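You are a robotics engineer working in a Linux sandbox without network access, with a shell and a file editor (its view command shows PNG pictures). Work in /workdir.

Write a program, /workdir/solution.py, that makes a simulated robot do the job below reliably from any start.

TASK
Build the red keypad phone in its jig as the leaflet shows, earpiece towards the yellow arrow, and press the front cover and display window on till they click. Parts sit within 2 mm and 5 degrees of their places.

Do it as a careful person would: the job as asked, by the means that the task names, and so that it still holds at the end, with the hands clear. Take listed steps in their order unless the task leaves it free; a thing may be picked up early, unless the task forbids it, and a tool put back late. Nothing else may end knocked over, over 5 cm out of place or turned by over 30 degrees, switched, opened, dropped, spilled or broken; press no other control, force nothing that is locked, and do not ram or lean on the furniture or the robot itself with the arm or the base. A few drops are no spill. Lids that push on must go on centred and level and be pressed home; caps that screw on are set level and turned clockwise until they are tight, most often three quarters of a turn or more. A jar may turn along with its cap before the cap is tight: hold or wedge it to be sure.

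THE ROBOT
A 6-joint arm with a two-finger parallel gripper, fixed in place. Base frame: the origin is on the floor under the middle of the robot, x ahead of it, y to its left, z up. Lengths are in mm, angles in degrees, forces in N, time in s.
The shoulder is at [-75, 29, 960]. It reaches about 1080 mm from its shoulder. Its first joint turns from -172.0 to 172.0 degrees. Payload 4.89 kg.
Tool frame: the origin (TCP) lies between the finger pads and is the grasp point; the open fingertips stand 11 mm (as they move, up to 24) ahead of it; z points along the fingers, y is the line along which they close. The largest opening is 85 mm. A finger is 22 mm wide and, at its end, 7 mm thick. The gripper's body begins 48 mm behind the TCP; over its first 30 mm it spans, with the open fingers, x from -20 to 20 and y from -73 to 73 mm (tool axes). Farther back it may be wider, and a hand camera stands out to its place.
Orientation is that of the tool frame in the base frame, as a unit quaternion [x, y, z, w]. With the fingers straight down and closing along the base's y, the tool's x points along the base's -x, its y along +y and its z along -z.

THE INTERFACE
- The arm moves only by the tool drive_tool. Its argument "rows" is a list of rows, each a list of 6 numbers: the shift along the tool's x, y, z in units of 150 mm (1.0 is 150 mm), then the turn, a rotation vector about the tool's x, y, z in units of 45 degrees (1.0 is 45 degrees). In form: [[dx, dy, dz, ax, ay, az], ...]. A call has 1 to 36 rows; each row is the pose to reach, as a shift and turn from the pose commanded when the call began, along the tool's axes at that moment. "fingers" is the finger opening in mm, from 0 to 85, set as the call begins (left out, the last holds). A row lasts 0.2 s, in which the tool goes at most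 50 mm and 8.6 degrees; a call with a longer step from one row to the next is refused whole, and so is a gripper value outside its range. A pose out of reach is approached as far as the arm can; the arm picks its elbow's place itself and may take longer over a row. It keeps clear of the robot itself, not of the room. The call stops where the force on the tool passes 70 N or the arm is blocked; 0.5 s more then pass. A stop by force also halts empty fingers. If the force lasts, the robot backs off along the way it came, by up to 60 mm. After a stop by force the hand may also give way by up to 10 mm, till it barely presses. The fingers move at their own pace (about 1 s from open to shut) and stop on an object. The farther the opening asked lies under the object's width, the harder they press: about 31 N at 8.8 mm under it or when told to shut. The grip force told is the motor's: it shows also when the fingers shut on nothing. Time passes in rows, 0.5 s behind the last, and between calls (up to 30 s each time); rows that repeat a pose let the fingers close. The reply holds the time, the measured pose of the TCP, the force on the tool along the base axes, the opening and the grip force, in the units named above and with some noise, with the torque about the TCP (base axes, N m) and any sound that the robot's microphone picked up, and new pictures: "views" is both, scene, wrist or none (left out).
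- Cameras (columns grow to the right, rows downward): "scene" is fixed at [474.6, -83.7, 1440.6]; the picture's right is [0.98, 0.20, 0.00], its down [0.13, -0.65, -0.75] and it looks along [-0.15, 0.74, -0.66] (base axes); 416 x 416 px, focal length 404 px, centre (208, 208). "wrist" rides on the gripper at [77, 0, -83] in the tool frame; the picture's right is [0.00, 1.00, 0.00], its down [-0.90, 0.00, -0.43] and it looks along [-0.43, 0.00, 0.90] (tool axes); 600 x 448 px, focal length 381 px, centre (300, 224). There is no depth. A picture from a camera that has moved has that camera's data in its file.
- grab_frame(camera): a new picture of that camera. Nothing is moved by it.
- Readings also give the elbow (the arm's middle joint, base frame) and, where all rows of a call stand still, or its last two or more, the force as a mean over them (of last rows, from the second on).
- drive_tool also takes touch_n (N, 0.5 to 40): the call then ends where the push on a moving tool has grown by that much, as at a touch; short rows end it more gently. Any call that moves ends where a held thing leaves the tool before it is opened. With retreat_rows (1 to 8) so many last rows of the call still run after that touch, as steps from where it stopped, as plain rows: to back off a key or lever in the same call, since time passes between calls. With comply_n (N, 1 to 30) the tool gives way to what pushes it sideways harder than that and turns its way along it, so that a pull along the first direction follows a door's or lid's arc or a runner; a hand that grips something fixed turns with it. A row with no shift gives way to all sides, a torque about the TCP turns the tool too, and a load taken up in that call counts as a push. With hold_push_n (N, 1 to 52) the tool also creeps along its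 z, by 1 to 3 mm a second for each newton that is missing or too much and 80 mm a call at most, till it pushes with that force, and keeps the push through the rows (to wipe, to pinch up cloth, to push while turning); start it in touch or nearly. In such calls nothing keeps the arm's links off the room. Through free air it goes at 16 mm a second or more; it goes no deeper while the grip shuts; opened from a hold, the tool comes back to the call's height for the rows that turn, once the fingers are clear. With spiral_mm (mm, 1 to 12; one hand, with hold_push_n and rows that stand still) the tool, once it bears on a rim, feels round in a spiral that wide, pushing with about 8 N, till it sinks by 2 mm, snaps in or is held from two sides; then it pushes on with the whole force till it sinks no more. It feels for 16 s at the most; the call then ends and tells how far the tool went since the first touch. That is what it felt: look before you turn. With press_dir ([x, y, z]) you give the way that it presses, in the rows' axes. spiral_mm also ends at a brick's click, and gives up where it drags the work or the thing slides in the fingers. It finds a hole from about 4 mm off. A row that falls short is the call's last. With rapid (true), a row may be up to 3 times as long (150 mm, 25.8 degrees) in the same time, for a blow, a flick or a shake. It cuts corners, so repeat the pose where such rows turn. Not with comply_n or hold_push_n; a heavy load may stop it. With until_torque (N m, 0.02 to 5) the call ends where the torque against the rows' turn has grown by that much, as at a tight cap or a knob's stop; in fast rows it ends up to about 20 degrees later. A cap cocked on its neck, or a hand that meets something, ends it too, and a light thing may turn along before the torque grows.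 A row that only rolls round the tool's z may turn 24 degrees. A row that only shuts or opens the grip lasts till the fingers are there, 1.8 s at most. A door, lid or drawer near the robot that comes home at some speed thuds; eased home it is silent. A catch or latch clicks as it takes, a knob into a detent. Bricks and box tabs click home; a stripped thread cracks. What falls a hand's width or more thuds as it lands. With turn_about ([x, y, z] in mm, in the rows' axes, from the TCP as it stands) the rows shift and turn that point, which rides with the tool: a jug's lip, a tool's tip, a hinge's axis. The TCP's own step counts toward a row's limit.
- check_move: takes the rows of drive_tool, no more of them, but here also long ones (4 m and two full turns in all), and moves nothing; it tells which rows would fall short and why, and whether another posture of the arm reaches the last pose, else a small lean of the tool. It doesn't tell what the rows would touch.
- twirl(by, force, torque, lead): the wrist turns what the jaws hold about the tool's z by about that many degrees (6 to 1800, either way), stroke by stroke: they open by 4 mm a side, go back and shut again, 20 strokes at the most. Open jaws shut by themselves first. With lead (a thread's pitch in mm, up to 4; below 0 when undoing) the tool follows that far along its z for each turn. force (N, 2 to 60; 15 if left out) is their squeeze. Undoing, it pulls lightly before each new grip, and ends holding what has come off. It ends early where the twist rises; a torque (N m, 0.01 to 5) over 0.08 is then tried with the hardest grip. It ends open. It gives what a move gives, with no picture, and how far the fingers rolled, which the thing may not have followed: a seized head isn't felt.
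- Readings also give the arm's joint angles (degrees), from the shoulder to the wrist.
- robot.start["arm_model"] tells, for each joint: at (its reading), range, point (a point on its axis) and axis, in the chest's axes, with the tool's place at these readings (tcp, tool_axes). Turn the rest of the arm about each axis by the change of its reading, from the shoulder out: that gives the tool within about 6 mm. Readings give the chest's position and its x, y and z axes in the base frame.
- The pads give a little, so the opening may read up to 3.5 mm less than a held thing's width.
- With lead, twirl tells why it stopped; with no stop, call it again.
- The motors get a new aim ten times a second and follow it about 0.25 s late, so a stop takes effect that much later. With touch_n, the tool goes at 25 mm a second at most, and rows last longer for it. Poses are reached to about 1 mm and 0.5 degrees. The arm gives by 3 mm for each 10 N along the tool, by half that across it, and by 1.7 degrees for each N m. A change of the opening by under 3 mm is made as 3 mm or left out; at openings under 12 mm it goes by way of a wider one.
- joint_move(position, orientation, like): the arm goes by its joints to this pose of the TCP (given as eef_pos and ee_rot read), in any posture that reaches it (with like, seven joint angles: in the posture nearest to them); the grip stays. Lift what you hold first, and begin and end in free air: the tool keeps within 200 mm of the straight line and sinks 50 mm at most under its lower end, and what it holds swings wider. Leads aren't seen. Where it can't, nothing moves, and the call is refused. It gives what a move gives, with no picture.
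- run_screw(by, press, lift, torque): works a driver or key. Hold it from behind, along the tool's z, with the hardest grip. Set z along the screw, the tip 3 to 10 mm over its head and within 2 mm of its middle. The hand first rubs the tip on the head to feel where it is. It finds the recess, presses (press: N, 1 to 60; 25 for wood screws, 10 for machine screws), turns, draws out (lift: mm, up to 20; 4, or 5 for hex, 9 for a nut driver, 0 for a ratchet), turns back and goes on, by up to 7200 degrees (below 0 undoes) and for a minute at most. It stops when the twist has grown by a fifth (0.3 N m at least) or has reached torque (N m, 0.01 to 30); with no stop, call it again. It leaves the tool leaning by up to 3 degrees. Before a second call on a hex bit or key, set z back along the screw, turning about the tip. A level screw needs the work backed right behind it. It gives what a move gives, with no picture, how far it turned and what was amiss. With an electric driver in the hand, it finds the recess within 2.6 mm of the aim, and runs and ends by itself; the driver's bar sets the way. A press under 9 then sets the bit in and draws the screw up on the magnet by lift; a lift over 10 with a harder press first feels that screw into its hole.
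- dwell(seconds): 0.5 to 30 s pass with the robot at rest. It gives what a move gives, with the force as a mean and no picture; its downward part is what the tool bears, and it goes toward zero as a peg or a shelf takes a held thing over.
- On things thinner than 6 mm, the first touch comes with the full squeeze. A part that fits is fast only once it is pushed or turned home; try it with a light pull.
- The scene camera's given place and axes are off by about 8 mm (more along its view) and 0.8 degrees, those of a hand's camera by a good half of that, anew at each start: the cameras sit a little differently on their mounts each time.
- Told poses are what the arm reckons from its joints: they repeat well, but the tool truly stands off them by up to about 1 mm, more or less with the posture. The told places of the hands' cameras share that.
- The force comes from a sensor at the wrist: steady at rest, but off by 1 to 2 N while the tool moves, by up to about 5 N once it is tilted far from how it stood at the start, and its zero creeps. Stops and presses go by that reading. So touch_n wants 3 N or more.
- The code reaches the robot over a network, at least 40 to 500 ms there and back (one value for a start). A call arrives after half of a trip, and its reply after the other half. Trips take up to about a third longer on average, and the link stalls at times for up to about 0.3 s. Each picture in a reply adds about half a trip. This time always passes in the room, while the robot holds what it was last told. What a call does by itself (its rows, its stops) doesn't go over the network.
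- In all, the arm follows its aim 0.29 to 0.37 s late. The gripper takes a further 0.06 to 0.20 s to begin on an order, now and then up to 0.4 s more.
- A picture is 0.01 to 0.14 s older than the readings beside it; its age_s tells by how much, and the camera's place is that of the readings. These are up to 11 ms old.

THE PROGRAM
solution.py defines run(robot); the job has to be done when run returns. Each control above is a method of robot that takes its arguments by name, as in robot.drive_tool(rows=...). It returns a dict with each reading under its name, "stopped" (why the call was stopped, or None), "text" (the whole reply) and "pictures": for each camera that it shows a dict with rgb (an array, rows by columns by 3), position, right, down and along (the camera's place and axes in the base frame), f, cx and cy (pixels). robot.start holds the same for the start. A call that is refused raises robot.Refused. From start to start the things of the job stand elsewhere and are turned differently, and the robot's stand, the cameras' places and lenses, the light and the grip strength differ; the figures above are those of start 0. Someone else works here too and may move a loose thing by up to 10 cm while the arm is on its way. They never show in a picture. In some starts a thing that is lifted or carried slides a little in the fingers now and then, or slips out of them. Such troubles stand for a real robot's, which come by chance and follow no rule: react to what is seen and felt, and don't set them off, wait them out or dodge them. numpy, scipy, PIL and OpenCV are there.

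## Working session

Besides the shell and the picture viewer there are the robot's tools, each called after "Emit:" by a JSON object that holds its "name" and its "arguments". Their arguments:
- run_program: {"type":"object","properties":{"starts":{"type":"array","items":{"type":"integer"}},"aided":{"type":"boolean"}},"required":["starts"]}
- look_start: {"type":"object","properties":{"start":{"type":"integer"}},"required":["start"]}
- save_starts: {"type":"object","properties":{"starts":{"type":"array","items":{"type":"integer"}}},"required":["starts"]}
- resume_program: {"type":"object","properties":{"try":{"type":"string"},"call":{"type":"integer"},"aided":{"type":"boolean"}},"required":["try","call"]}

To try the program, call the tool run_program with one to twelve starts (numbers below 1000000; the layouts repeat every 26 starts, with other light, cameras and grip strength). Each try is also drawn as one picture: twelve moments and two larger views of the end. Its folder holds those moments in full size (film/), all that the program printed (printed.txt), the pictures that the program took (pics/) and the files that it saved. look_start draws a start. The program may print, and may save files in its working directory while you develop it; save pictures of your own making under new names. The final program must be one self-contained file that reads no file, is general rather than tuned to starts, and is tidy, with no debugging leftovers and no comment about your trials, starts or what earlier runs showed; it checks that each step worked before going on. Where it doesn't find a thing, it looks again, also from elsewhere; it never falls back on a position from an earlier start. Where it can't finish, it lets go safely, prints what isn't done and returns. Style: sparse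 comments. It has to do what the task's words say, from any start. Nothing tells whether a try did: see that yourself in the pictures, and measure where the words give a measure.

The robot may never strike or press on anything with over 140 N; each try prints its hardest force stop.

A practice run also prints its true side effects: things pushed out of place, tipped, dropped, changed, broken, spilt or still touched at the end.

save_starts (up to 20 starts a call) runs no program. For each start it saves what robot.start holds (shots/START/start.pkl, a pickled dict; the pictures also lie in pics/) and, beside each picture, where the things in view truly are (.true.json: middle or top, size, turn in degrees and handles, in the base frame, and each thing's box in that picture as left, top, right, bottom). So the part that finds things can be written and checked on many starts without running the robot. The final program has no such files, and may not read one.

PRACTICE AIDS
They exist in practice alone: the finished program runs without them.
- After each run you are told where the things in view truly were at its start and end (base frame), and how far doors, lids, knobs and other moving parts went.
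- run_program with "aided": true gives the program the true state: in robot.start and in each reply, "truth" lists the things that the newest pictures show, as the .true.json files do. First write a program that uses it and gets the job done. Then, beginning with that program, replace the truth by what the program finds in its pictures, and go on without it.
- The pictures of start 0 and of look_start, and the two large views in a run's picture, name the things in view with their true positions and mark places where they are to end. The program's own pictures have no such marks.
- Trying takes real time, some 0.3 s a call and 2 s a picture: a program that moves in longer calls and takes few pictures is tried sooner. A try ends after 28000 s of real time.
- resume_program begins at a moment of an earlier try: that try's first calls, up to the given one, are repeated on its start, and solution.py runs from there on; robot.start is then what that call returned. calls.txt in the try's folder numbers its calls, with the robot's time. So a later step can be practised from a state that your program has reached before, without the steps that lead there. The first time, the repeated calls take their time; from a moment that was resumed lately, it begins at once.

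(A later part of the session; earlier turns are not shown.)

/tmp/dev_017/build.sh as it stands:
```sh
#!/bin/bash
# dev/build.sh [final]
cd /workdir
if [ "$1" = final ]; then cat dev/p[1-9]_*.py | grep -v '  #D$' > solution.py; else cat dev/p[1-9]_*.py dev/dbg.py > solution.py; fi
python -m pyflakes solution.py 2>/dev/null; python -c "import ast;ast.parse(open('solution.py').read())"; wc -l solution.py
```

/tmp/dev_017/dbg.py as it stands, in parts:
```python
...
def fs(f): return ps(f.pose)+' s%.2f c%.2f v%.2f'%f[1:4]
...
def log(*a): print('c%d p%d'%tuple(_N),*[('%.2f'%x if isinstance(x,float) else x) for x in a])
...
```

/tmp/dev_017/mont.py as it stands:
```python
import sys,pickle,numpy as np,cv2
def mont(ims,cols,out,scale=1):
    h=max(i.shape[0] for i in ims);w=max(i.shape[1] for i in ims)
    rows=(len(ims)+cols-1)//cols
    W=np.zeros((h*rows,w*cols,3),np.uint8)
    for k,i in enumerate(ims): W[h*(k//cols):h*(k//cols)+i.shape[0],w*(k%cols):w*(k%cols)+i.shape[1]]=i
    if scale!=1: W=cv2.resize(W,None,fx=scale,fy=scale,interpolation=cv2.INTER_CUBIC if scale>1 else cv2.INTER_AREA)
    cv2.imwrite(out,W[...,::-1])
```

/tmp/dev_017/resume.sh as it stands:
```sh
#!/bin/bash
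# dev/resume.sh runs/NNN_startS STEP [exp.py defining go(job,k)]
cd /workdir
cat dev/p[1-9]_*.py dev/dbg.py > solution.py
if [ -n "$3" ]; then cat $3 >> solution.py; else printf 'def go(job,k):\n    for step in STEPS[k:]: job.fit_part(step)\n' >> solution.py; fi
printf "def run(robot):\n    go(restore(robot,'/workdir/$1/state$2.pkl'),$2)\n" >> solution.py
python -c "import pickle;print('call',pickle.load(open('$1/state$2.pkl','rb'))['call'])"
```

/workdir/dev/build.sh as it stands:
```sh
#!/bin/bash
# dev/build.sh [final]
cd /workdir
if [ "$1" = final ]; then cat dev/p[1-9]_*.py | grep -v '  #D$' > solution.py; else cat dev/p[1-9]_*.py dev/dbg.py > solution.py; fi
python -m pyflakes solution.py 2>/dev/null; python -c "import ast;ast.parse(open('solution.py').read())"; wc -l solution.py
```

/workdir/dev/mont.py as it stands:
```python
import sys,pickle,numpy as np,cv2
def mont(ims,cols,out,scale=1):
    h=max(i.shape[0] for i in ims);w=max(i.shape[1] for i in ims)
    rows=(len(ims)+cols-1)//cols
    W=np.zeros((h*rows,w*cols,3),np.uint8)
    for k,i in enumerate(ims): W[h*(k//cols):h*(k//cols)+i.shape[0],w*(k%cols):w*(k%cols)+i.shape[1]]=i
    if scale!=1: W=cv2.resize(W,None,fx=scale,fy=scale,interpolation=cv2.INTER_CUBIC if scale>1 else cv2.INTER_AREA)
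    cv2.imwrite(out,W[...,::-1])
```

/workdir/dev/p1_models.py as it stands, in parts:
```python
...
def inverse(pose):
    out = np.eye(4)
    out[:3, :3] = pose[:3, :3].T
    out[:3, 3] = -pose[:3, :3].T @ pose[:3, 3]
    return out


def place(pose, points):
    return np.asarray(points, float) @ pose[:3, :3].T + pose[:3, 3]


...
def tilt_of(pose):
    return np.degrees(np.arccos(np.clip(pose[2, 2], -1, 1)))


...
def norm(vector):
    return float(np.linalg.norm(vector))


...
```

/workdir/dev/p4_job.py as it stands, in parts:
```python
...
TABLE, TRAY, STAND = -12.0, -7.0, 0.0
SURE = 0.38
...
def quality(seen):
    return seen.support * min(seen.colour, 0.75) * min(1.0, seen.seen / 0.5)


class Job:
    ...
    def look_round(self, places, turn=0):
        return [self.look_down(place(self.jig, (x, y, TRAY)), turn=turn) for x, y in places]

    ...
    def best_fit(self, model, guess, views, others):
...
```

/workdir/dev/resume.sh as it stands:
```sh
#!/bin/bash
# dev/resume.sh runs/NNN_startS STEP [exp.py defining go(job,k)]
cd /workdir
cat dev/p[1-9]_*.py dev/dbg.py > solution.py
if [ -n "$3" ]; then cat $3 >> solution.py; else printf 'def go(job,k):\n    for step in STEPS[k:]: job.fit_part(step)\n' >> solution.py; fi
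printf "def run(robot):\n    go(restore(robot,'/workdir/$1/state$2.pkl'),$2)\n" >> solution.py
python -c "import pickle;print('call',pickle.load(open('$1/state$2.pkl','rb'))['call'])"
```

```bash
cd /workdir; sed -n 1,400p dev/p4_job.py
```

```text
# --------------------------------------------------------------------- job

JIG, SHELL, BOARD, COVER, WINDOW = jig_model(), shell_model(), board_model(), cover_model(), window_model()
TABLE, TRAY, STAND = -12.0, -7.0, 0.0
SURE = 0.38
TURN_OVER = 78

# onto, seat: the thing that takes the part, and where on it.  turn, aside, tip: the tool's yaw on the
# part, its offset, and the fingertips' height over the part's bottom.  span: the width gripped.
# hover, release: the part's height over its seat when it is lined up, and the lowest that it is taken to.
# touch: the opening and the height at which the fingertips may bear on it.
Step = namedtuple('Step', 'model onto seat turn aside tip span hover release touch')
STEPS = [
    Step(SHELL, JIG, (0, 0, 0), -90, (0, 0), 2.8, 54, 7, -1.5, (0, 2)),
    Step(battery_model(), SHELL, (0, -14, 2), 0, (0, 0), 2.1, 52, 5, -1.5, (0, 5.4)),
    Step(aerial_model(), SHELL, (5, -51, 2), 0, (0, 0), 2.4, 11, 6, 0, (0, 5.4)),
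    Step(speaker_model(), SHELL, (-9, 29, 2), 180, (1, 0), 2.4, 20, 5.5, 3.3, (0, 5.4)),
    Step(motor_model(), SHELL, (14, 29, 2), 180, (-2.5, 0), 2.3, 16, 6, -1.5, (0, 5.4)),
    Step(BOARD, SHELL, (0, 0, 8), -90, (0, 0), -1.5, 48, 7, -1.5, (0, 4.2)),
    Step(display_model(), BOARD, (0, 23.5, 1.5), -90, (0, 0), 0.7, 38, 5, -1.5, (0, 4.4)),
    Step(earpiece_model(), BOARD, (2.1, 52.4, 1.5), -90, (0, 3.8), 0.9, 16, 5.5, -1.5, (0, 4.1)),
    Step(keys_model(), BOARD, (0, -23.5, 1.5), -90, (0, 0), 3.2, 38.8, 5, -1.5, None),
    Step(COVER, SHELL, (0, 0, 8), -90, (0, 0), 3.5, 54, 8, -1.5, (42, 8.7)),
    Step(WINDOW, COVER, (0, 23.5, 7), -90, (0, 0), 0.1, 40, 4.5, -1.5, (26, 3)),
]
OVERTURNED = {step.model: [overturned_model(step.model, colour, roll) for roll in (0, 90, 45)]
              for step, colour in zip(STEPS, (None, None, 'orange', 'dark', 'blue', None, None, 'silver')) if colour}
Grasp = namedtuple('Grasp', 'tool span lean final')


def middle(model, pose):
    return place(pose, (0, 0, model.size[2] / 2))


def level(pose, z=None):
    return frame(*pose[:2, 3], pose[2, 3] if z is None else z, yaw_of(pose))


def nearest_alike(model, pose, yaw):
    """Of the poses in which a symmetric part looks the same, the one nearest to a yaw."""
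    turn = wrap(yaw - yaw_of(pose))
    return pose @ frame(yaw=round(turn / model.period) * model.period if model.period else turn)


def tool_on_part(turn, aside, tip, span, lean=0.0):
    """The tool's pose on a part; a leaning finger grips with its lowest corner."""
    towards_corner = np.sign(lean) * np.interp(abs(lean), (4, 12, 30, 45), (0, 7, 8, 11))
    tool = tool_pose((*aside, 0), turn, lean) @ rigid((towards_corner, 0, -finger_reach(span)))
    low = min(place(tool, (x, 0, finger_reach(span)))[2] for x in (-11, 11))
    return shifted(tool, (0, 0, tip - low))


def grasp_at(turn, aside, tip, span, lean, final):
    return Grasp(tool_on_part(turn, aside, tip, span, lean), span, lean, final)


def quality(seen):
    return seen.support * min(seen.colour, 0.75) * min(1.0, seen.seen / 0.5)


class Job:
    def __init__(self, robot):
        self.robot = robot
        self.hand = Hand(robot)
        self.jig = None
        self.built = {}
        self.survey, self.cleared = [], []
        self.held, self.clearness = np.eye(4), 0.0
        self.last, self.spot = None, None

    # ---- looking

    def aim_at(self, point, yaw, distance, lean=0.0, roll=0.0, aside=0.0):
        tool = tool_pose((0, 0, 0), yaw, lean, roll)
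        tool = shifted(tool, point - place(tool @ CAMERA_ON_TOOL, (aside, 0, distance)))
        return self.hand.within_reach(tool, point)

    def go(self, goal, **options):
        """Travels to a pose, over everything that lies on the table."""
        start = self.hand.aim
        goals = [goal]
        if self.jig is not None and norm(goal[:2, 3] - start[:2, 3]) > 25:
            top = self.jig[2, 3] + 85
            goals = [self.hand.within_reach(shifted(p, (0, 0, top - p[2, 3])))
                     for p in (start, goal) if p[2, 3] < top - 1] + goals
        self.hand.travel(*goals, **options)

    def look_at(self, *where, **how):
        self.go(self.aim_at(*where, **how), fingers=85)
        return self.hand.look()

    def facing(self, point):
        """The tool's yaw that puts the camera on the robot's side of a point."""
        x, y = (self.hand.base - point)[:2]
        return np.degrees(np.arctan2(y, x))

    def look_down(self, point, distance=300, turn=0):
        return self.look_at(point, self.facing(point) + turn, distance)

    def jig_guesses(self):
        picture = self.robot.start['pictures']['scene']
        for _ in range(2):
            found = [(score, pose) for z in (700, 760, 820) for score, pose in search(JIG, View(picture), z, 2)
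                     if norm(pose[:2, 3] - self.hand.base[:2]) < 1100]
            log('scene', [round(s, 2) for s, _ in found])  #D
            yield from distinct(found, 120)[:3]
            picture = self.robot.grab_frame(camera='scene')['pictures']['scene']

    def find_jig(self):
        for guess in self.jig_guesses():
            view = self.look_down(guess[:3, 3], 330)
            _, pose = seek(JIG, view, guess[2, 3] + np.arange(-96, 97, 12), around=guess[:3, 3], radius=150)
            seen = fit(JIG, guess if pose is None else pose, [view], FREE, reach=5)
            ways = [seen.pose, seen.pose @ frame(yaw=180)]
            yellow = [likeness(view.sample(view.project(place(p, (0, 76, 1.5)))[None, None]), 'yellow').item()
                      for p in ways]
            log('jig', fs(seen), 'arrow', yellow)  #D
            if seen.support > 0.45 and seen.colour > 0.45 and max(yellow) > 2 * min(yellow):
                self.jig = level(ways[int(np.argmax(yellow))])
                if self.measure_jig(view):
                    return
        raise Trouble('the jig was not found')

    def sight_jig(self, view):
        """The jig as one view shows it, wherever the camera's offset has put it."""
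        found = [pose for _, pose in search(JIG, view, self.jig[2, 3], 1, self.jig[:3, 3], 35)]
        starts = [self.jig] + [pose @ frame(yaw=180 * (pose[:2, 0] @ self.jig[:2, 0] < 0)) for pose in found]
        return max((fit(JIG, start, [view], FREE, reach=7) for start in starts), key=lambda seen: seen.support)

    def measure_jig(self, far):
        """Feels the jig's height and looks at it from all sides, which also tells how the camera sits."""
        hand, yaw = self.hand, self.facing(self.jig[:3, 3])
        views = [far, self.look_at(self.jig[:3, 3], yaw, 170)]
        self.jig = level(self.sight_jig(views[1]).pose)
        centre = self.jig[:3, 3]
        self.go(tool_pose(centre + (0, 0, finger_reach(20) + 26), yaw_of(self.jig) - 90), fingers=20, rest=3)
        if not hand.lower(52):
            raise Trouble('the jig is not where it was seen')
        height = hand.pose[2, 3] - finger_reach(hand.opening)
        hand.rise(30)
        for turn, lean, roll in ((-80, 0, 0), (-80, 22, 0), (0, 10, -20), (0, -18, 0), (0, 10, 20),
                                 (80, 22, 0), (80, 0, 0)):
            views.append(self.look_at(centre, yaw + turn, 185, lean, roll))
        for _ in range(2):
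            sightings = [(view, self.sight_jig(view)) for view in views]
            log('   ', np.array([f.support for _, f in sightings]))  #D
            best = max(seen.support for _, seen in sightings)
            sightings = [(view, seen) for view, seen in sightings if seen.support > 0.8 * best]
            hand.mount, self.jig, error = calibrate(sightings, height)
            log('mount', twist(hand.mount), ps(self.jig), error, 'touch', height)  #D
            if len(sightings) > 6 and error < 2:
                return True
            for view in views:
                view.camera = view.told @ hand.mount
        return False

    def things(self, but=None):
        return [(JIG, self.jig)] + [(m, p) for m, p in self.built.items() if m is not but]

    def on_jig(self, pose, margin=0):
        return (np.abs(place(inverse(self.jig), pose[:3, 3])[:2]) < JIG.size[:2] / 2 + margin).all()

    def registered(self, view, others):
        """The view, moved so that the jig shows just where it is known to be."""
        seen = fit(JIG, self.jig, [view], (1.5, 1.5, 0.3, 0.05, 0.05, 0.2), self.things()[1:] + others, 1.5)
        if seen.support < 0.55: log('    reg', twist(inverse(self.jig) @ seen.pose), '%.2f' % seen.support)  #D
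        if seen.support > 0.35:
            view.camera, view.tool = (self.jig @ inverse(seen.pose) @ p for p in (view.camera, view.tool))
        return view

    def follow(self, base, views, others):
        """Keeps up with a part that has shifted within its play."""
        if base in self.built:
            seen = fit(base, self.built[base], views, (0.5, 0.5, 0.05, 0.02, 0.02, 0.4), self.things(base) + others, 1)
            log('    base', twist(inverse(self.built[base]) @ seen.pose), 's%.2f c%.2f v%.2f' % seen[1:4])  #D
            if seen.support > 0.45 and seen.seen > 0.15:
                self.built[base] = seen.pose

    # ---- finding a part

    def look_round(self, places, turn=0):
        return [self.look_down(place(self.jig, (x, y, TRAY)), turn=turn) for x, y in places]

    def hits(self, shapes, views, heights, **where):
        found = [hit for shape in shapes for view in views for z in heights
                 for hit in search(shape, view, self.jig[2, 3] + z, 3, **where)]
        found = [(score, pose) for score, pose in found if score > 0.2 and place(inverse(self.jig), pose[:3, 3])[1] < 115
                 and (self.last is not None or not self.on_jig(pose))]
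        found.sort(key=lambda hit: -hit[0])  #D
        log('  hits', [(round(s, 2), place(inverse(self.jig), p[:3, 3]).round().tolist()) for s, p in found[:5]])  #D
        return distinct(found, 20)

    def overturned(self, model):
        """The other shapes that a part may show once it has been handled."""
        return [] if self.last is None else OVERTURNED.get(model, [])

    def likely(self, model, views, count, **where):
        yield from self.hits([model], views, (TABLE, STAND), **where)[:count]
        yield from self.hits(self.overturned(model), views, (TABLE, STAND), **where)[:count]

    def guesses(self, model, afresh):
        """Places to look for a part: where it was, then near there, then all over the table."""
        usual = ((-240, -60), (0, -150), (230, -60))
        if afresh or not self.survey:
            self.survey, self.cleared = self.look_round(usual), []
        known = [] if self.last is None else [self.last]
        if afresh or not known:
            found = self.hits([model], self.survey, (TABLE, TRAY) if model in (SHELL, COVER) else (STAND,))
            known = [pose for pose in found if all(norm(pose[:2, 3] - p[:2, 3]) > 15 for p in self.cleared)][:1] + known
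        yield from known
        for pose in known:
            yield from self.likely(model, [self.look_down(pose[:3, 3], 290)], 3, around=pose[:3, 3], radius=160)
        self.survey, self.cleared = self.look_round(usual), []
        yield from self.likely(model, self.survey, 4)
        wider = ((330, -20), (250, -190), (80, -250), (0, 0), (-130, -250), (-320, -190), (-330, -20))
        yield from self.likely(model, self.look_round(wider, 25), 5)

    def best_fit(self, model, guess, views, others):
        def laid(pose):
            return fit(model, pose, views, (30, 30, 4, 6, 6, 30), others, 3 + model.size.max() / 30)
        heights = self.jig[2, 3] + np.array((TABLE, TRAY, STAND) + ((5, 10, 16) if others else ()))
        fits = [laid(guess)]
        for z in sorted(heights, key=lambda z: abs(z - guess[2, 3])):
            fits += [laid(pose) for _, pose in search(model, views[0], z, 1, guess[:3, 3], 30)]
            if max(map(quality, fits)) > SURE:
                break
        else:
            start = max(fits, key=quality).pose
            fits += [laid(start @ turned_about(middle(model, np.eye(4)), (*tilt, 0)))
                     for tilt in np.r_[disc(12, sides=4), disc(24, sides=8)]]
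        best = max(fits, key=quality)
        fits = [laid(best.pose), laid(best.pose @ frame(yaw=model.period / 2))]
        log('    twin', '%.2f %.2f %.2f' % tuple(map(quality, [best] + fits)))  #D
        return max(fits + [best], key=quality)

    def inspect(self, step, guess):
        """The shape that the part shows and its pose, from two close views of a place; None if it is not there."""
        model, others = step.model, []
        guess = nearest_alike(model, guess, yaw_of(self.jig))
        near = self.on_jig(guess, 15)
        yaw = yaw_of(self.jig) - 90 if near else yaw_of(guess) + step.turn
        if abs(wrap(yaw - self.facing(guess[:3, 3]))) > 100:
            yaw += 180
        distance = max(160 + 0.3 * model.size.max(), 0 if near else 188 + self.jig[2, 3] - guess[2, 3])
        views = [self.look_at(middle(model, guess), yaw, distance, aside=aside) for aside in (-42, 42)]
        if near:
            views = [self.registered(view, [(model, guess)]) for view in views]
            self.follow(step.onto, views, [(model, guess)])
            others = self.things()
        fits = {model: self.best_fit(model, guess, views, others)}
        if quality(fits[model]) < SURE:
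            fits.update({shape: self.best_fit(shape, guess, views, others) for shape in self.overturned(model)})
        for shape, f in list(fits.items())[::-1]: log('  inspect' if shape is model else '  shape', fs(f), 'q%.2f' % quality(f), place(inverse(self.jig), f.pose[:3, 3]))  #D
        shape = max(fits, key=lambda shape: quality(fits[shape]) - 0.06 * (shape is not model))
        best, pose = fits[shape], fits[shape].pose
        if best.support < 0.4 or best.colour < 0.4 or quality(best) < 0.25 + 0.06 * (shape is not model):
            return None
        z = min(self.jig[2, 3] + np.array([TABLE, TRAY, STAND]), key=lambda z: abs(z - pose[2, 3]))
        if not near and abs(z - pose[2, 3]) < 1.2 and np.radians(tilt_of(pose)) * shape.size[:2].min() < 1.2:
            pose = fit(shape, level(pose, 0.6 * z + 0.4 * pose[2, 3]), views, (3, 3, 0.02, 0.05, 0.05, 3), reach=1).pose
        return shape, nearest_alike(shape, pose, yaw_of(self.jig))

    def locate(self, step, afresh):
        for guess in self.guesses(step.model, afresh):
            found = self.inspect(step, guess)
            if found:
                self.last = found[1]
                self.cleared.append(self.last)
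                return found
        return None, None

    # ---- taking

    def can_take(self, pose, grasp):
        return all(self.hand.reaches(shifted(pose @ grasp.tool, (0, 0, z))) for z in (0, 25))

    def obstruction(self, pose, grasp):
        """How far the jig and what is built stand up into the fingers' way."""
        tips = [(x, s * (grasp.span / 2 + y), finger_reach(grasp.span))
                for x in np.linspace(-11, 11, 12) for s in (-1, 1) for y in (0.5, 2, 3.5, 5, 6.5, 8, 9.5)]
        depth = 0.0
        for model, where in self.things():
            points = place(inverse(where) @ pose @ grasp.tool, tips)
            for normals, limits in model.blocks:
                under = (points @ normals[:-2].T < limits[:-2]).all(1)
                depth = max(depth, (limits[-2] - points[under, 2]).max(initial=0))
        return depth

    def final_grasps(self, step, shape):
        """The grasps with which a part can be put in its seat or, if it lies overturned, be turned over."""
        if shape is not step.model:
            return [grasp_at(90, (0, 0), 0.9, shape.size[0], 58, True)]
        backs = (0, 12, 24) if shape.size[1] > 100 else (0,)
        grasps = [grasp_at(step.turn, np.add(step.aside, (0, -back)), step.tip - 0.1 * abs(lean), step.span, lean, True)
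                  for lean in (0, -2, 2, -4, 4, -5, -6, -8) for back in backs]
        grasps = [grasp for grasp in grasps if self.can_take(self.seat_of(step), grasp)]
        if not grasps:
            raise Trouble('its seat is out of reach')
        return [grasp for grasp in grasps if abs(grasp.lean) <= max(4, abs(grasps[0].lean))]

    def grasps(self, step, shape, pose):
        """One grasp within reach for each way of taking a part, the best first."""
        upright = shape is step.model
        staged = self.spot is not None and norm(pose[:3, 3] - self.spot[:3, 3]) < 30
        ways = [self.final_grasps(step, shape)] if upright or staged else []
        usual = step.turn if upright else 90
        for across, along in ((usual, 0), (usual + 90, 0), (usual, -0.3), (usual, 0.3)):
            span = step.span if upright and across == usual else shape.size[int(across % 180 == 0)]
            aside = along * shape.size[:2] * np.abs(frame(yaw=across)[:2, 0])
            if span < 60:
                ways.append([grasp_at(turn, aside, min(step.tip, 1.0), span, lean, False)
                             for lean in sorted(range(-36, 37, 2), key=abs) for turn in (across, across + 180)])
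        found = [next((grasp for grasp in way if self.can_take(pose, grasp)), None) for way in ways]
        return sorted(filter(None, found), key=lambda grasp: self.obstruction(pose, grasp) // 1.5)

    def fit_held(self, model, view, others, shift, turn, reach):
        """Fits the held part, with its slack given along and about the tool's axes."""
        axes = np.abs(self.held[:3, :3].T)
        return fit(model, view.tool @ self.held, [view], np.r_[axes @ shift, axes @ turn], others, reach)

    def take(self, model, pose, grasp, play):
        """Grips and lifts a part, with so much play between the open fingers and it."""
        hand, others = self.hand, self.things() if self.on_jig(pose, 15) else []
        self.go(shifted(pose @ grasp.tool, (0, 0, 14)), fingers=grasp.span + play, rest=2)
        seen = fit(model, pose, [hand.look()], (3, 3, 0.05, 0.2, 0.2, 2), others, 2.5)
        log('  before', twist(inverse(pose) @ seen.pose), 's%.2f c%.2f v%.2f' % seen[1:4])  #D
        if seen.support < 0.35 or seen.colour < 0.2:
            raise Trouble('it is no longer where it was seen')
        pose = seen.pose
        goal = pose @ grasp.tool
        hand.travel(shifted(goal, (0, 0, 8)), rest=0)
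        touched = hand.lower(hand.pose[2, 3] - goal[2, 3], pace=2.5)
        for _ in range(0 if touched else 4):
            high = hand.pose[2, 3] - goal[2, 3]
            if -0.85 < high < 0.3:
                break
            hand.move(shifted(hand.aim, (0, 0, -0.6 * np.sign(high))), rest=1)
        log('  at', touched, 'high', hand.pose[2, 3] - goal[2, 3])  #D
        if hand.pose[2, 3] - goal[2, 3] > 2:
            raise Trouble('something is in the way of the fingers')
        x, _, z, _, pitch, _ = twist(inverse(hand.pose) @ pose @ grasp.tool)
        self.held = rigid((x, 0, z), (0, pitch, 0)) @ inverse(grasp.tool)
        if not hand.grip(grasp.span):
            log('  missed', hand.opening, hand.reading['grip_force'])  #D
            raise Trouble('the fingers missed it')
        view = hand.look()
        self.held = shifted(self.held, (0, 0, (inverse(view.tool) @ pose)[2, 3] - self.held[2, 3]))
        seen = self.fit_held(model, view, others, (2, 0.12, 0.05), (0.2, 0.4, 0.3), 2.5)
        log('  gripped', hand.opening, hand.reading['grip_force'], twist(inverse(view.tool) @ seen.pose @ grasp.tool), 's%.2f c%.2f v%.2f' % seen[1:4])  #D
        self.held, self.clearness = inverse(view.tool) @ seen.pose, seen.support
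        hand.rise(8, pace=4, rest=0)

    def carry(self, goal):
        """Brings the held part to a pose, over everything that lies on the table."""
        hand = self.hand
        top = max(self.jig[2, 3] + 20, goal[2, 3])
        way = [hand.within_reach(shifted(p, (0, 0, max(0, top - p[2, 3]))) @ inverse(self.held), p[:3, 3])
               for p in (hand.aim @ self.held, goal)]
        hand.travel(*way, goal @ inverse(self.held), pace=30)

    def free_spot(self, step, shape, grasp):
        """A bare place on the table before the jig, from which the part can be taken as it has to be held."""
        view = self.look_down(place(self.jig, (0, -180, TABLE)))
        smooth = cv2.GaussianBlur(view.rgb, (0, 0), 1.5)
        grid = np.dstack(np.meshgrid(np.linspace(-1, 1, 25), np.linspace(-1, 1, 25), [0])).reshape(-1, 3)
        table = np.median(view.sample(view.project(place(self.jig, grid * 60 + (0, -190, TABLE)))[None], smooth)[0], 0)

        def clutter(spot):
            points = place(spot, grid * (shape.size / 2 + (22 if shape is step.model else 40)))
            colours = view.sample(view.project(points)[None], smooth)[0]
            off = np.log((colours.clip(0) + 10) / (table + 10))
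            odd = (np.ptp(off, axis=1) > 0.2) | (np.abs(off.mean(1)) > 0.45) | ~view.visible(points, [])
            return odd.mean() + norm(spot[:3, 3] - self.jig[:3, 3]) / 1e4

        final = self.final_grasps(step, shape)[0]
        yaws = (0, 45, -45, 90, -90) if shape is step.model else (50, 65)
        spots = [self.jig @ frame(x, y, TABLE, yaw) for yaw in yaws
                 for y in (-140, -165, -190, -215, -240) for x in (0, -25, 25, -50, 50)]
        spots = [spot for spot in spots if self.can_take(spot, grasp) and self.can_take(spot, final)]
        if not spots:
            raise Trouble('there is no place to set it down')
        self.spot = min(spots, key=clutter)
        log('  spot', twist(inverse(self.jig) @ self.spot), clutter(self.spot))  #D
        return self.spot

    def set_down(self, pose):
        self.carry(shifted(pose, (0, 0, 14)))
        self.hand.lower(20)
        self.last = level(self.hand.pose @ self.held, self.jig[2, 3] + TABLE)
        self.hand.let_go()

    def turn_over(self, shape, pose):
        """Gives the held part nearly a quarter turn, always the same way round, and lets it tip the rest."""
        self.set_down(level(pose) @ turned_about(middle(shape, np.eye(4)), (TURN_OVER, 0, 0)))

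    # ---- putting in

    def seat_of(self, step):
        base = self.jig if step.onto is JIG else self.built[step.onto]
        return base @ frame(*step.seat)
```

```bash
cd /workdir; sed -n 400,570p dev/p4_job.py; cat dev/rl.py; cat dev/ev.sh; cat dev/x2.py
```

```text
        return base @ frame(*step.seat)

    def in_hand(self, step):
        """Where the held part is, as seen beside the jig, in the axes of its seat."""
        model, view = step.model, self.hand.look()
        view = self.registered(view, [(model, view.tool @ self.held)])
        seen = self.fit_held(model, view, self.things(), (1.5, 0.1, 0.05), (0.2, 0.4, 0.3), 2.5)
        moved = twist(inverse(view.tool @ self.held) @ seen.pose)  #D
        if norm((seen.pose - view.tool @ self.held)[:3, 3]) > 0.5 or seen.support < self.clearness - 0.1:
            slid = self.fit_held(model, view, self.things(), (0.6, 0.15, 4), (0.3, 4, 0.5), 8)
            log('  slid?', moved, twist(inverse(view.tool @ self.held) @ slid.pose), 's%.2f vs %.2f' % (slid.support, seen.support))  #D
            seen = slid if slid.support > seen.support - 0.03 else seen
            self.held, self.clearness = inverse(view.tool) @ seen.pose, seen.support
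        self.follow(step.onto, [view], [(model, seen.pose)])
        log('  held', moved, 's%.2f c%.2f v%.2f' % seen[1:4], 'off', twist(inverse(self.seat_of(step)) @ seen.pose))  #D
        return inverse(self.seat_of(step)) @ seen.pose

    def line_up(self, step):
        """Steers the held part over its seat; the arm itself moves in steps of about a millimetre."""
        hand = self.hand
        for attempt in range(6):
            pose = self.in_hand(step)
            error = twist(inverse(pose) @ frame(z=step.hover))
            miss = np.hypot(norm(error[:2]), np.radians(error[5]) * step.model.size.max() / 4)
            if miss < 0.4 + 0.08 * attempt and abs(error[2]) < 1.5:
                return
            error *= 1.0 if norm(error[:3]) > 1.5 else 0.6
            hand.move(hand.aim @ self.held @ rigid(error[:3], error[3:]) @ inverse(self.held), pace=5, rest=1)
            hand.resync(2.5, 1.0)

    def put_in(self, step):
        hand = self.hand
        self.carry(shifted(self.seat_of(step), (0, 0, step.hover + 7)))
        for again in (True, True, False):
            self.line_up(step)
            height = (hand.pose @ self.held)[2, 3] - self.seat_of(step)[2, 3]
            hand.lower(height - step.release, 7 if step.span > 53 else 3.5, 1)
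            log('  down', hand.reading['ft_force'])  #D
            pose = self.in_hand(step)
            if not again or pose[2, 3] < 1.25 or np.abs(pose[:2, 3]).max() < (0.8 if step.touch else 0.2):
                break
            hand.rise(max(step.hover - pose[2, 3], 2), pace=3)
        self.last = self.seat_of(step) @ level(pose, 0)
        hand.let_go()

    def feel(self, step, pose):
        """Sets the fingertips on a part; tells how far above its seated height it is."""
        opening, height = step.touch
        lean = self.final_grasps(step, step.model)[0].lean
        top = level(pose, self.seat_of(step)[2, 3]) @ tool_on_part(step.turn, step.aside, height, opening, lean)
        self.go(shifted(top, (0, 0, 10)), fingers=opening, rest=3)
        self.hand.lower(13, pace=1)
        log('  FEEL', self.hand.pose[2, 3] - top[2, 3])  #D
        return self.hand.pose[2, 3] - top[2, 3]

    def nudge(self, step, pose, rise):
        """Slides a part that rides on the rim of its pocket over it, under a light push."""
        hand = self.hand
        start = shifted(hand.aim, (0, 0, -np.clip(rise, 0, 1.6)))
        goal = level(self.seat_of(step), 0) @ inverse(level(pose, 0)) @ start
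        ring = [shifted(goal, (x, y, 0)) for x, y in disc(1.5, sides=8)]
        hand.move(start, goal, *ring, ring[0], goal, pace=1, rest=1)
        log('  nudged', hand.pose[2, 3] - start[2, 3], hand.reading['ft_force'])  #D

    def press(self, step, rise):
        """Pushes on till the catch is heard; tells whether the part went home."""
        hand, start = self.hand, self.hand.pose
        heard = False
        for _ in range(18):
            stopped = hand.move(shifted(hand.aim, (0, 0, -2)), pace=1, rest=2)
            log('  press', rise + hand.pose[2, 3] - start[2, 3], hand.reading['ft_force'], sounds(hand))  #D
            if heard or stopped or hand.reading['ft_force'][2] > 42:
                break
            heard = any(sound in hand.reading['text'] for sound in ('snap', 'click'))
        hand.move(start, pace=5)
        return heard

    def settled(self, step, pose):
        """For a part at its seat: checks that it is home, and helps it if it is not."""
        model, hand = step.model, self.hand
        off = twist(inverse(self.seat_of(step)) @ pose)
        log('  CHECK', off)  #D
        centred = np.abs(off[:2]).max() < 1.3 and abs(off[5]) < min(4, 200 / model.size.max())
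        if step.touch is None:
            return centred and off[2] < 1.1 and tilt_of(pose) < 2.4
        rise = self.feel(step, pose)
        if model in (COVER, WINDOW):
            home = centred and -1.2 < rise < 2.4 and self.press(step, rise)
        else:
            home = centred and -1.5 < rise < 0.8
        if not home:
            self.nudge(step, pose, rise)
        hand.rise(14, pace=7)
        return home

    def shift(self, step, shape, pose, failures):
        """Takes a part and brings it one stage on: into its seat, onto its next side, or to a free spot."""
        grasps = self.grasps(step, shape, pose)
        if not grasps:
            raise Trouble('it is out of reach')
        grasp = grasps[failures // 2 % len(grasps)]
        spot = None if grasp.final else self.free_spot(step, shape, grasp)
        self.take(shape, pose, grasp, 6 if self.on_jig(pose, 15) or failures % 2 else 11)
        if not grasp.final:
            self.set_down(spot)
        elif shape is step.model:
            self.put_in(step)
        else:
            self.turn_over(shape, pose)

    def fit_part(self, step):
        """Brings one part home, from wherever it lies or comes to lie."""
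        log('==', step.model.name); dump(self, step)  #D
        self.last, self.spot, failures, nudges = None, None, 0, 0
        for _ in range(20):
            try:
                shape, pose = self.locate(step, failures % 4 == 3)
                if pose is None:
                    break
                off = twist(inverse(self.seat_of(step)) @ pose)
                if shape is step.model and norm(off[:2]) < 4.5 and abs(off[5]) < 15 and nudges < 3:
                    if self.settled(step, pose):
                        self.built[shape] = level(pose, self.seat_of(step)[2, 3])
                        return
                    nudges += 1
                    if step.touch:
                        continue
                nudges = 0
                self.shift(step, shape, pose, failures)
                failures = 0
            except Trouble as trouble:
                print('%s: %s' % (step.model.name, trouble))
                log('  TROUBLE', ps(self.hand.pose))  #D
                failures = 0 if isinstance(trouble, Slip) else failures + 1
                self.back_off(isinstance(trouble, Slip))
        raise Trouble('the %s could not be fitted' % step.model.name)

    def back_off(self, slipped=False):
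        """Sets down whatever is held, and takes the hand up."""
        hand = self.hand
        if hand.holding or slipped:
            self.last = level(hand.pose @ self.held, self.jig[2, 3])
        if hand.holding:
            hand.holding = False
            hand.lower(80, pace=3)
        hand.let_go()


def run(robot):
    job = Job(robot)
    try:
        job.find_jig()
        for step in STEPS:
            job.fit_part(step)
        print('The phone is built.')
    except (Trouble, robot.Refused) as trouble:
        print('Stopped: %s. Not fitted: %s.' % (trouble, ', '.join(s.model.name for s in STEPS if s.model not in job.built)))
    try:
        if job.hand.holding:
            job.back_off()
        job.hand.rise(110)
    except (Trouble, robot.Refused) as trouble:
        print('The hand could not be taken clear: %s.' % trouble)
exec(open('/workdir/dev/lib.py').read())
import re
class Run:
    def __init__(s,name):
        s.d='/workdir/runs/'+name
        s.f=sorted(glob.glob(s.d+'/pics/*_wrist.png'))
        s.W=pickle.load(open(s.d+'/widths.pkl','rb'))
        s.st={int(re.findall(r'state(\d+)',f)[0]):pickle.load(open(f,'rb')) for f in glob.glob(s.d+'/state*.pkl')}
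        s.mount=s.st[0]['mount'];s.jig=s.st[0]['jig']
    def view(s,p):
        j=json.load(open(s.f[p][:-4]+'.json'));j['rgb']=cv2.imread(s.f[p])[...,::-1]
        return View(j,s.mount,s.W[p-1])
    def built(s,k):
        nm={m.name:m for m in M.values()}
        return [(M['jig'],s.jig)]+[(nm[n],p) for n,p in s.st[k]['built'].items()]
#!/bin/bash
# events of runs
for r in "$@"; do echo "#### $r"; grep -E "==|stop:|SLID|slid|TROUBLE|spot|nudged|missed|^[a-zA-Z ]+:|Stopped|built|reg |Traceback|Error|inspect.*q0\.[012]|  at True" $r/printed.txt | cut -c1-190 | awk '/==/{h=$0;next} {if(h!="")print h; h=""; print}'; done
OFF={'battery':(1.1,0),'aerial block':(0,1.1),'loudspeaker':(-1.1,0),'shaker motor':(1.1,0),'circuit board':(0,1.1),'display':(-1.1,0),'earpiece':(0,-1.1),'key mat':(1.1,0),'front cover':(0,1.2),'display window':(1.2,0)}
_put=Job.put_in
def put(self,step):
    if step.model.name not in OFF: return _put(self,step)
    o=OFF.pop(step.model.name)
    hand, seat, gripped = self.hand, self.seat_of(step), self.held
    self.carry(shifted(seat@frame(*o), (0, 0, step.hover + 7)))
    gripped = self.line_up(step, shifted(seat@frame(*o), (0, 0, step.hover)), gripped)
    touched = hand.lower((hand.pose @ self.held)[2, 3] - seat[2, 3] - step.release, 7 if step.span > 53 else 3.5, 1)
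    log('  down', touched, twist(inverse(seat) @ hand.pose @ self.held), hand.reading['ft_force'])
    pose, gripped = self.in_hand(step, gripped)
    self.last = level(pose, seat[2, 3])
    hand.let_go()
Job.put_in=put
def go(job,k):
    for step in STEPS[k:]: job.fit_part(step)
```

```bash
cd /workdir; ls runs | tail -20; ls runs/017_start14 | head -30; tail -40 runs/017_start14/printed.txt | cut -c1-200; cat dev/lib.py; cat dev/t8.py
```

```text
012_start0
012_start1
013_start0
014_start0
015_start1
015_start10
015_start2
015_start3
016_start11
016_start3
016_start4
016_start6
016_start8
016_start9
017_start14
017_start19
017_start22
017_start25
017_start4
017_start8
calls.txt
film
film.png
pics
printed.txt
solution.py
state0.pkl
state1.pkl
state2.pkl
widths.pkl
c87 p36   at False high -0.23
c89 p37   gripped 52.10 18.60 [-0.43  0.03 -0.15  0.04  0.03 -0.04] s0.69 c0.77 v0.94
c98 p39     twin 0.49 0.49 0.09
c98 p39   inspect [ 367.08  637.18  739.25 |  0.08  0.87  -45.08] s0.65 c0.85 v1.00 q0.49 [  -0.49 -140.01  -12.76]
c100 p40   before [-0.24 -0.24 -0.01 -0.02  0.05 -0.16] s0.70 c0.87 v1.00
c103 p40   at False high -0.58
c105 p41   gripped 52.10 18.20 [-0.06  0.06  0.31 -0.11 -0.12  0.43] s0.70 c0.77 v0.85
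c108 p42     base [-0.04 -0.2  -0.07 -0.    0.    0.03] s0.60 c0.66 v0.56
c108 p42   held [ 0.15 -0.03  0.01 -0.08  0.01 -0.09] s0.71 c0.61 v0.85 off [-0.14 -0.07 11.79 -0.22  0.25 -0.49]
c110 p43     base [ 0.02 -0.   -0.07 -0.   -0.01  0.01] s0.62 c0.67 v0.60
c110 p43   held [ 0.01 -0.04  0.02  0.01  0.52 -0.05] s0.71 c0.69 v0.85 off [0.19 0.62 5.26 0.28 0.5  0.04]
c112 p44     base [-0.05  0.01 -0.05  0.   -0.01  0.01] s0.64 c0.67 v0.60
c112 p44   held [ 0.01 -0.03  0.02  0.    0.53 -0.05] s0.71 c0.65 v0.85 off [-0.2  -0.29  5.22  0.02  0.09  0.05]
c113 p44   down [-0.1, 0.3, 1.5]
c114 p45     base [ 0.11  0.05 -0.03  0.   -0.01  0.03] s0.62 c0.59 v0.57
c114 p45   held [-0.08 -0.04  0.01  0.02  0.41  0.02] s0.75 c0.78 v0.85 off [-0.29 -0.31  1.   -0.03 -0.01  0.11]
c120 p47     base [ 0.01  0.1  -0.05 -0.01  0.   -0.06] s0.58 c0.64 v0.97
c120 p47     twin 0.52 0.52 0.09
c120 p47   inspect [ 456.86  726.29  754.38 |  0.41  1.19  -44.96] s0.69 c0.85 v1.00 q0.52 [ -0.19 -13.5    2.24]
c120 p47   CHECK [ 0.03 -0.13  0.49  0.42  1.21  0.35]
c122 p47   FEEL -0.07
c123 p47 == aerial block
c123 p47   hits [(0.46, [-269.0, -38.0, -0.0]), (0.27, [-276.0, -38.0, -0.0]), (0.27, [-261.0, -38.0, -0.0])]
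c127 p49     twin 0.48 0.48 0.11
c127 p49   inspect [ 249.52  899.42  751.59 |  0.44 -0.34  136.73] s0.67 c0.72 v1.00 q0.48 [-269.19  -38.03   -0.72]
c129 p50   before [ 0.12 -0.3   0.   -0.01 -0.01  0.46] s0.61 c0.64 v1.00
c131 p50   at False high 0.07
c133 p51   gripped 11.00 18.20 [ 0.2  -0.05  0.83 -0.05 -0.07  0.12] s0.51 c0.15 v0.76
c134 p51   stop: stopped in row 4: the held thing left the tool; the commanded pose is now the measured one [ 250.70  898.00  787.60 | -0.21  4.15  -43.06] [-0.1, 0.6, 0.4]
aerial block: it slipped out of the fingers
c134 p51   TROUBLE [ 250.70  898.00  787.60 | -0.21  4.15  -43.06]
c140 p53     twin 0.06 0.04 0.10
c140 p53   inspect [ 257.72  905.87  748.84 | -7.50  0.47  136.30] s0.23 c0.43 v1.00 q0.10 [-267.96  -27.68   -3.47]
c142 p54   hits []
c148 p57   hits []
c162 p64   hits [(0.22, [-277.0, -25.0, -12.0]), (0.22, [-273.0, -35.0, -0.0])]
c166 p66     twin 0.10 0.10 0.14
c166 p66   inspect [ 252.71  908.19  752.13 | 11.50  7.79  131.61] s0.28 c0.49 v1.00 q0.14 [-273.15  -29.59   -0.19]
Stopped: the aerial block could not be fitted. Not fitted: aerial block, loudspeaker, shaker motor, circuit board, display, earpiece, key mat, front cover, display window.
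c167 p66 cpu 122.32
import sys,pickle,time,glob,json,os
exec(''.join(open(f).read() for f in sorted(glob.glob('/workdir/dev/p[12]_*.py'))))
np.set_printoptions(precision=2,suppress=True,linewidth=200)
sys.path.insert(0,'/workdir/dev')
from mont import mont
M={k:globals()[k+'_model']() for k in 'jig shell battery aerial speaker motor board display earpiece keys cover window'.split()}
TN=dict(shell='red back shell',battery='small white battery',speaker='round loudspeaker',aerial='orange aerial block',motor='blue shaker motor',board='long green circuit board',display='small display',earpiece='silver earpiece',keys='rubber key mat',cover='red front cover',window='display window')
def draw(view,things,S=3,box=None,size=None):
    im=cv2.resize(view.rgb.clip(0,255).astype(np.uint8),None,fx=S,fy=S,interpolation=cv2.INTER_CUBIC);allp=[]
    for k,(m,p) in enumerate(things):
        sh,w=clear_edges(m,p,view,[t for j,t in enumerate(things) if j!=k])
        px=(view.project(place(p,m.ends))+.5)*S-.5
        if k==0: allp=px.reshape(-1,2)
        for a,b in px[sh]: cv2.line(im,tuple(((a*.75+b*.25)*16).astype(int)),tuple(((a*.25+b*.75)*16).astype(int)),(0,255,255) if k==0 else (255,255,0),1,cv2.LINE_AA,4)
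    if box:
        c=(allp.min(0)+allp.max(0))/2;h=int((allp.max(0)-allp.min(0)).max()/2+box*S)
        im=cv2.getRectSubPix(im,(2*h,2*h),(float(round(c[0])),float(round(c[1]))))
        if size: im=cv2.resize(im,(size,size),interpolation=cv2.INTER_AREA if 2*h>size else cv2.INTER_CUBIC)
    return im
def ps(p): return '[%7.2f %7.2f %7.2f | %5.2f %5.2f %7.2f]'%(*p[:3,3],np.degrees(np.arcsin(p[2,1])),-np.degrees(np.arcsin(p[2,0])),yaw_of(p))
def fs(f): return ps(f.pose)+' s%.2f c%.2f v%.2f'%f[1:4]
exec(open('/workdir/dev/rl.py').read())
exec(open('/workdir/dev/p3_hand.py').read());exec(open('/workdir/dev/p4_job.py').read())
def log(*a): pass
def pose_of(t):
    x,y,z,a,b,c=map(float,t.replace('|',' ').split())
    return frame(x,y,z,c)@rigid(turn=(a,b,0))
def inspects(r):
    k=-1;out=[]
    for l in open(r.d+'/printed.txt'):
        if '==' in l: k+=1
        m=re.match(r'c\d+ p(\d+)   inspect \[(.*?)\]',l)
        if m: out.append((k,int(m[1]),pose_of(m[2])))
    return out
def tints(model,pose,views,others=()):
    spots,t=place(pose,model.spots),np.array(model.tints);sc={}
    for view in views:
        shown=view.visible(spots,list(others));col=view.sample(view.project(spots)[None])[0]
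        for tint in set(t[shown]): sc.setdefault(str(tint),[]).extend(likeness(col[shown&(t==tint)],tint))
    return {k:round(float(np.mean(v)),2) for k,v in sorted(sc.items())}
if __name__=='__main__':
  res=[]
  for name in sys.argv[1:]:
    r=Run(name);j=Job.__new__(Job);j.jig=r.jig;done=set()
    for k,p,pose in inspects(r):
        if k in done: continue
        done.add(k)
        views=[r.view(p-1),r.view(p)]
        for i,st in enumerate(STEPS):
            f=j.best_fit(st.model,level(pose),views,[])
            res.append((name,k,i,p,f))
            if i==k or quality(f)>0.22: print(name,STEPS[k].model.name,'as',st.model.name if i!=k else 'ITSELF','s%.2f c%.2f v%.2f'%f[1:4],'q%.2f'%quality(f),'z%.1f'%(f.pose[2,3]-r.jig[2,3]),tints(st.model,f.pose,views),flush=True)
  pickle.dump([(a,b,c,d,tuple(e)) for a,b,c,d,e in res],open('/tmp/conf_%s.pkl'%sys.argv[1],'wb'))
```

View /workdir/start0/pics/000_scene.png

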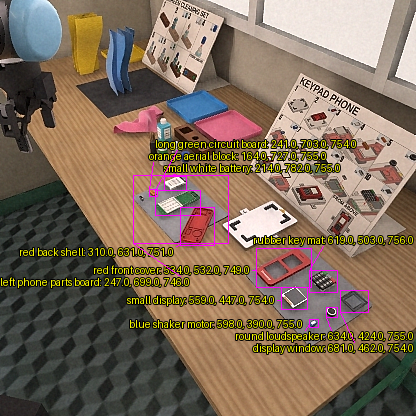

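```bash
cd /workdir; ls runs/017_start14/pics | tail -5; python - <<'E'
import cv2,glob,numpy as np
f=sorted(glob.glob('/workdir/runs/017_start14/pics/*_wrist.png'))
print(len(f))
ims=[cv2.imread(f[i]) for i in (49,53,54,66)]
cv2.imwrite('/tmp/a.png',np.vstack([np.hstack(ims[:2]),np.hstack(ims[2:])]))
E
```

```text
192_wrist.png
195_wrist.json
195_wrist.png
197_wrist.json
197_wrist.png
67
```

View /tmp/a.png

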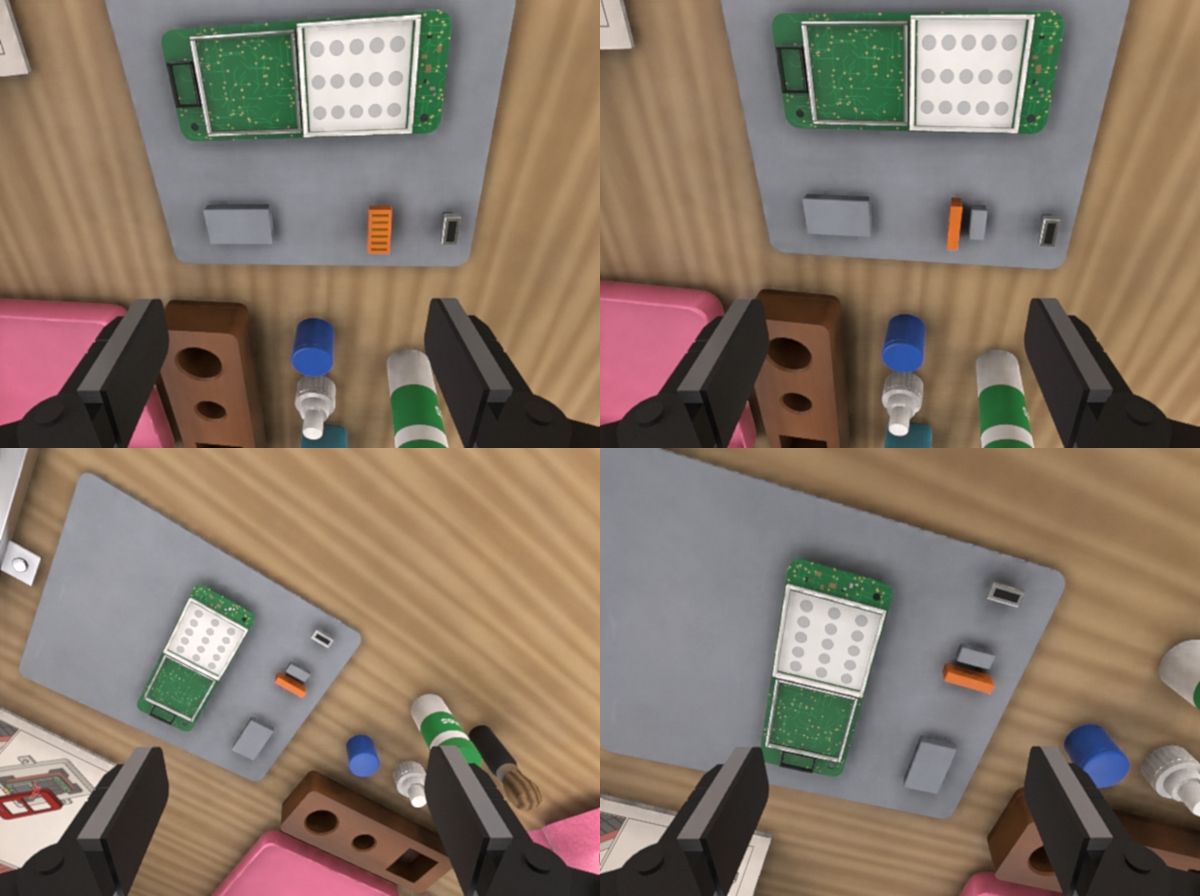

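```bash
cd /workdir; python - <<'E'
import re
p='dev/p4_job.py';s=open(p).read()
s=s.replace("TURN_OVER = 78","TURN_OVER = -78")
s=s.replace("""            self.survey, self.cleared = self.look_round(usual), []
        known = [] if self.last is None else [self.last]""","""            self.survey = self.look_round(usual)
        known = [] if self.last is None else [self.last]""")
s=s.replace("""            known = [pose for pose in found if all(norm(pose[:2, 3] - p[:2, 3]) > 15 for p in self.cleared)][:1] + known
""","""            known = [pose for pose in found if not self.vacated(pose, 15)][:1] + known
""")
s=s.replace("""        self.survey, self.cleared = self.look_round(usual), []
        yield from self.likely""","""        self.survey = self.look_round(usual)
        yield from self.likely""")
s=s.replace("""    def overturned(self, model):""","""    def vacated(self, pose, within):
        return any(norm(pose[:2, 3] - origin[:2, 3]) < within for origin in self.origins)

    def overturned(self, model):""")
s=s.replace("self.survey, self.cleared = [], []","self.survey, self.origins = [], []")
s=s.replace("""            if found:
                self.last = found[1]
                self.cleared.append(self.last)
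                return found
""","""            if found:
                if self.last is None:
                    self.origins.append(found[1])
                self.last = found[1]
                return found
""")
old=s[s.index("        fits = {model: self.best_fit(model, guess, views, others)}"):s.index("        z = min(self.jig[2, 3] + np.array([TABLE, TRAY, STAND])")]
new='''        fits = {model: self.best_fit(model, guess, views, others)}
        for shape in self.overturned(model) if quality(fits[model]) < SURE else ():
            seen = self.best_fit(shape, guess, views, others)
            if not self.vacated(seen.pose, 5) or seen.pose[2, 3] > self.jig[2, 3] + STAND - 1.5:
                fits[shape] = seen
        for shape, f in list(fits.items())[::-1]: log('  inspect' if shape is model else '  shape', fs(f), 'q%.2f' % quality(f), place(inverse(self.jig), f.pose[:3, 3]))  #D
        merit = {shape: quality(seen) - (shape is not model) * (0.05 + 0.002 * tilt_of(seen.pose))
                 for shape, seen in fits.items()}
        shape = max(merit, key=merit.get)
        best, pose = fits[shape], fits[shape].pose
        if best.support < 0.4 or best.colour < 0.4 or merit[shape] < 0.25:
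            return None
'''
s=s.replace(old,new)
open(p,'w').write(s)
E
grep -n cleared dev/p4_job.py; dev/build.sh; dev/resume.sh runs/017_start14 2; sed -n 120,140p runs/017_start14/calls.txt
```

```text
1369 solution.py
call 123
120 278.3 s grab_frame
121 284.6 s drive_tool
122 288.4 s drive_tool
123 290.4 s drive_tool
124 299.3 s drive_tool
125 299.6 s grab_frame
126 301.4 s drive_tool
127 301.7 s grab_frame
128 304.5 s drive_tool
129 304.9 s grab_frame
130 306.2 s drive_tool
131 308.4 s drive_tool
132 310.4 s drive_tool
133 310.7 s grab_frame
134 312.4 s drive_tool
135 314.0 s drive_tool
136 315.9 s drive_tool
137 317.7 s drive_tool
138 318.1 s grab_frame
139 319.8 s drive_tool
140 320.2 s grab_frame
```

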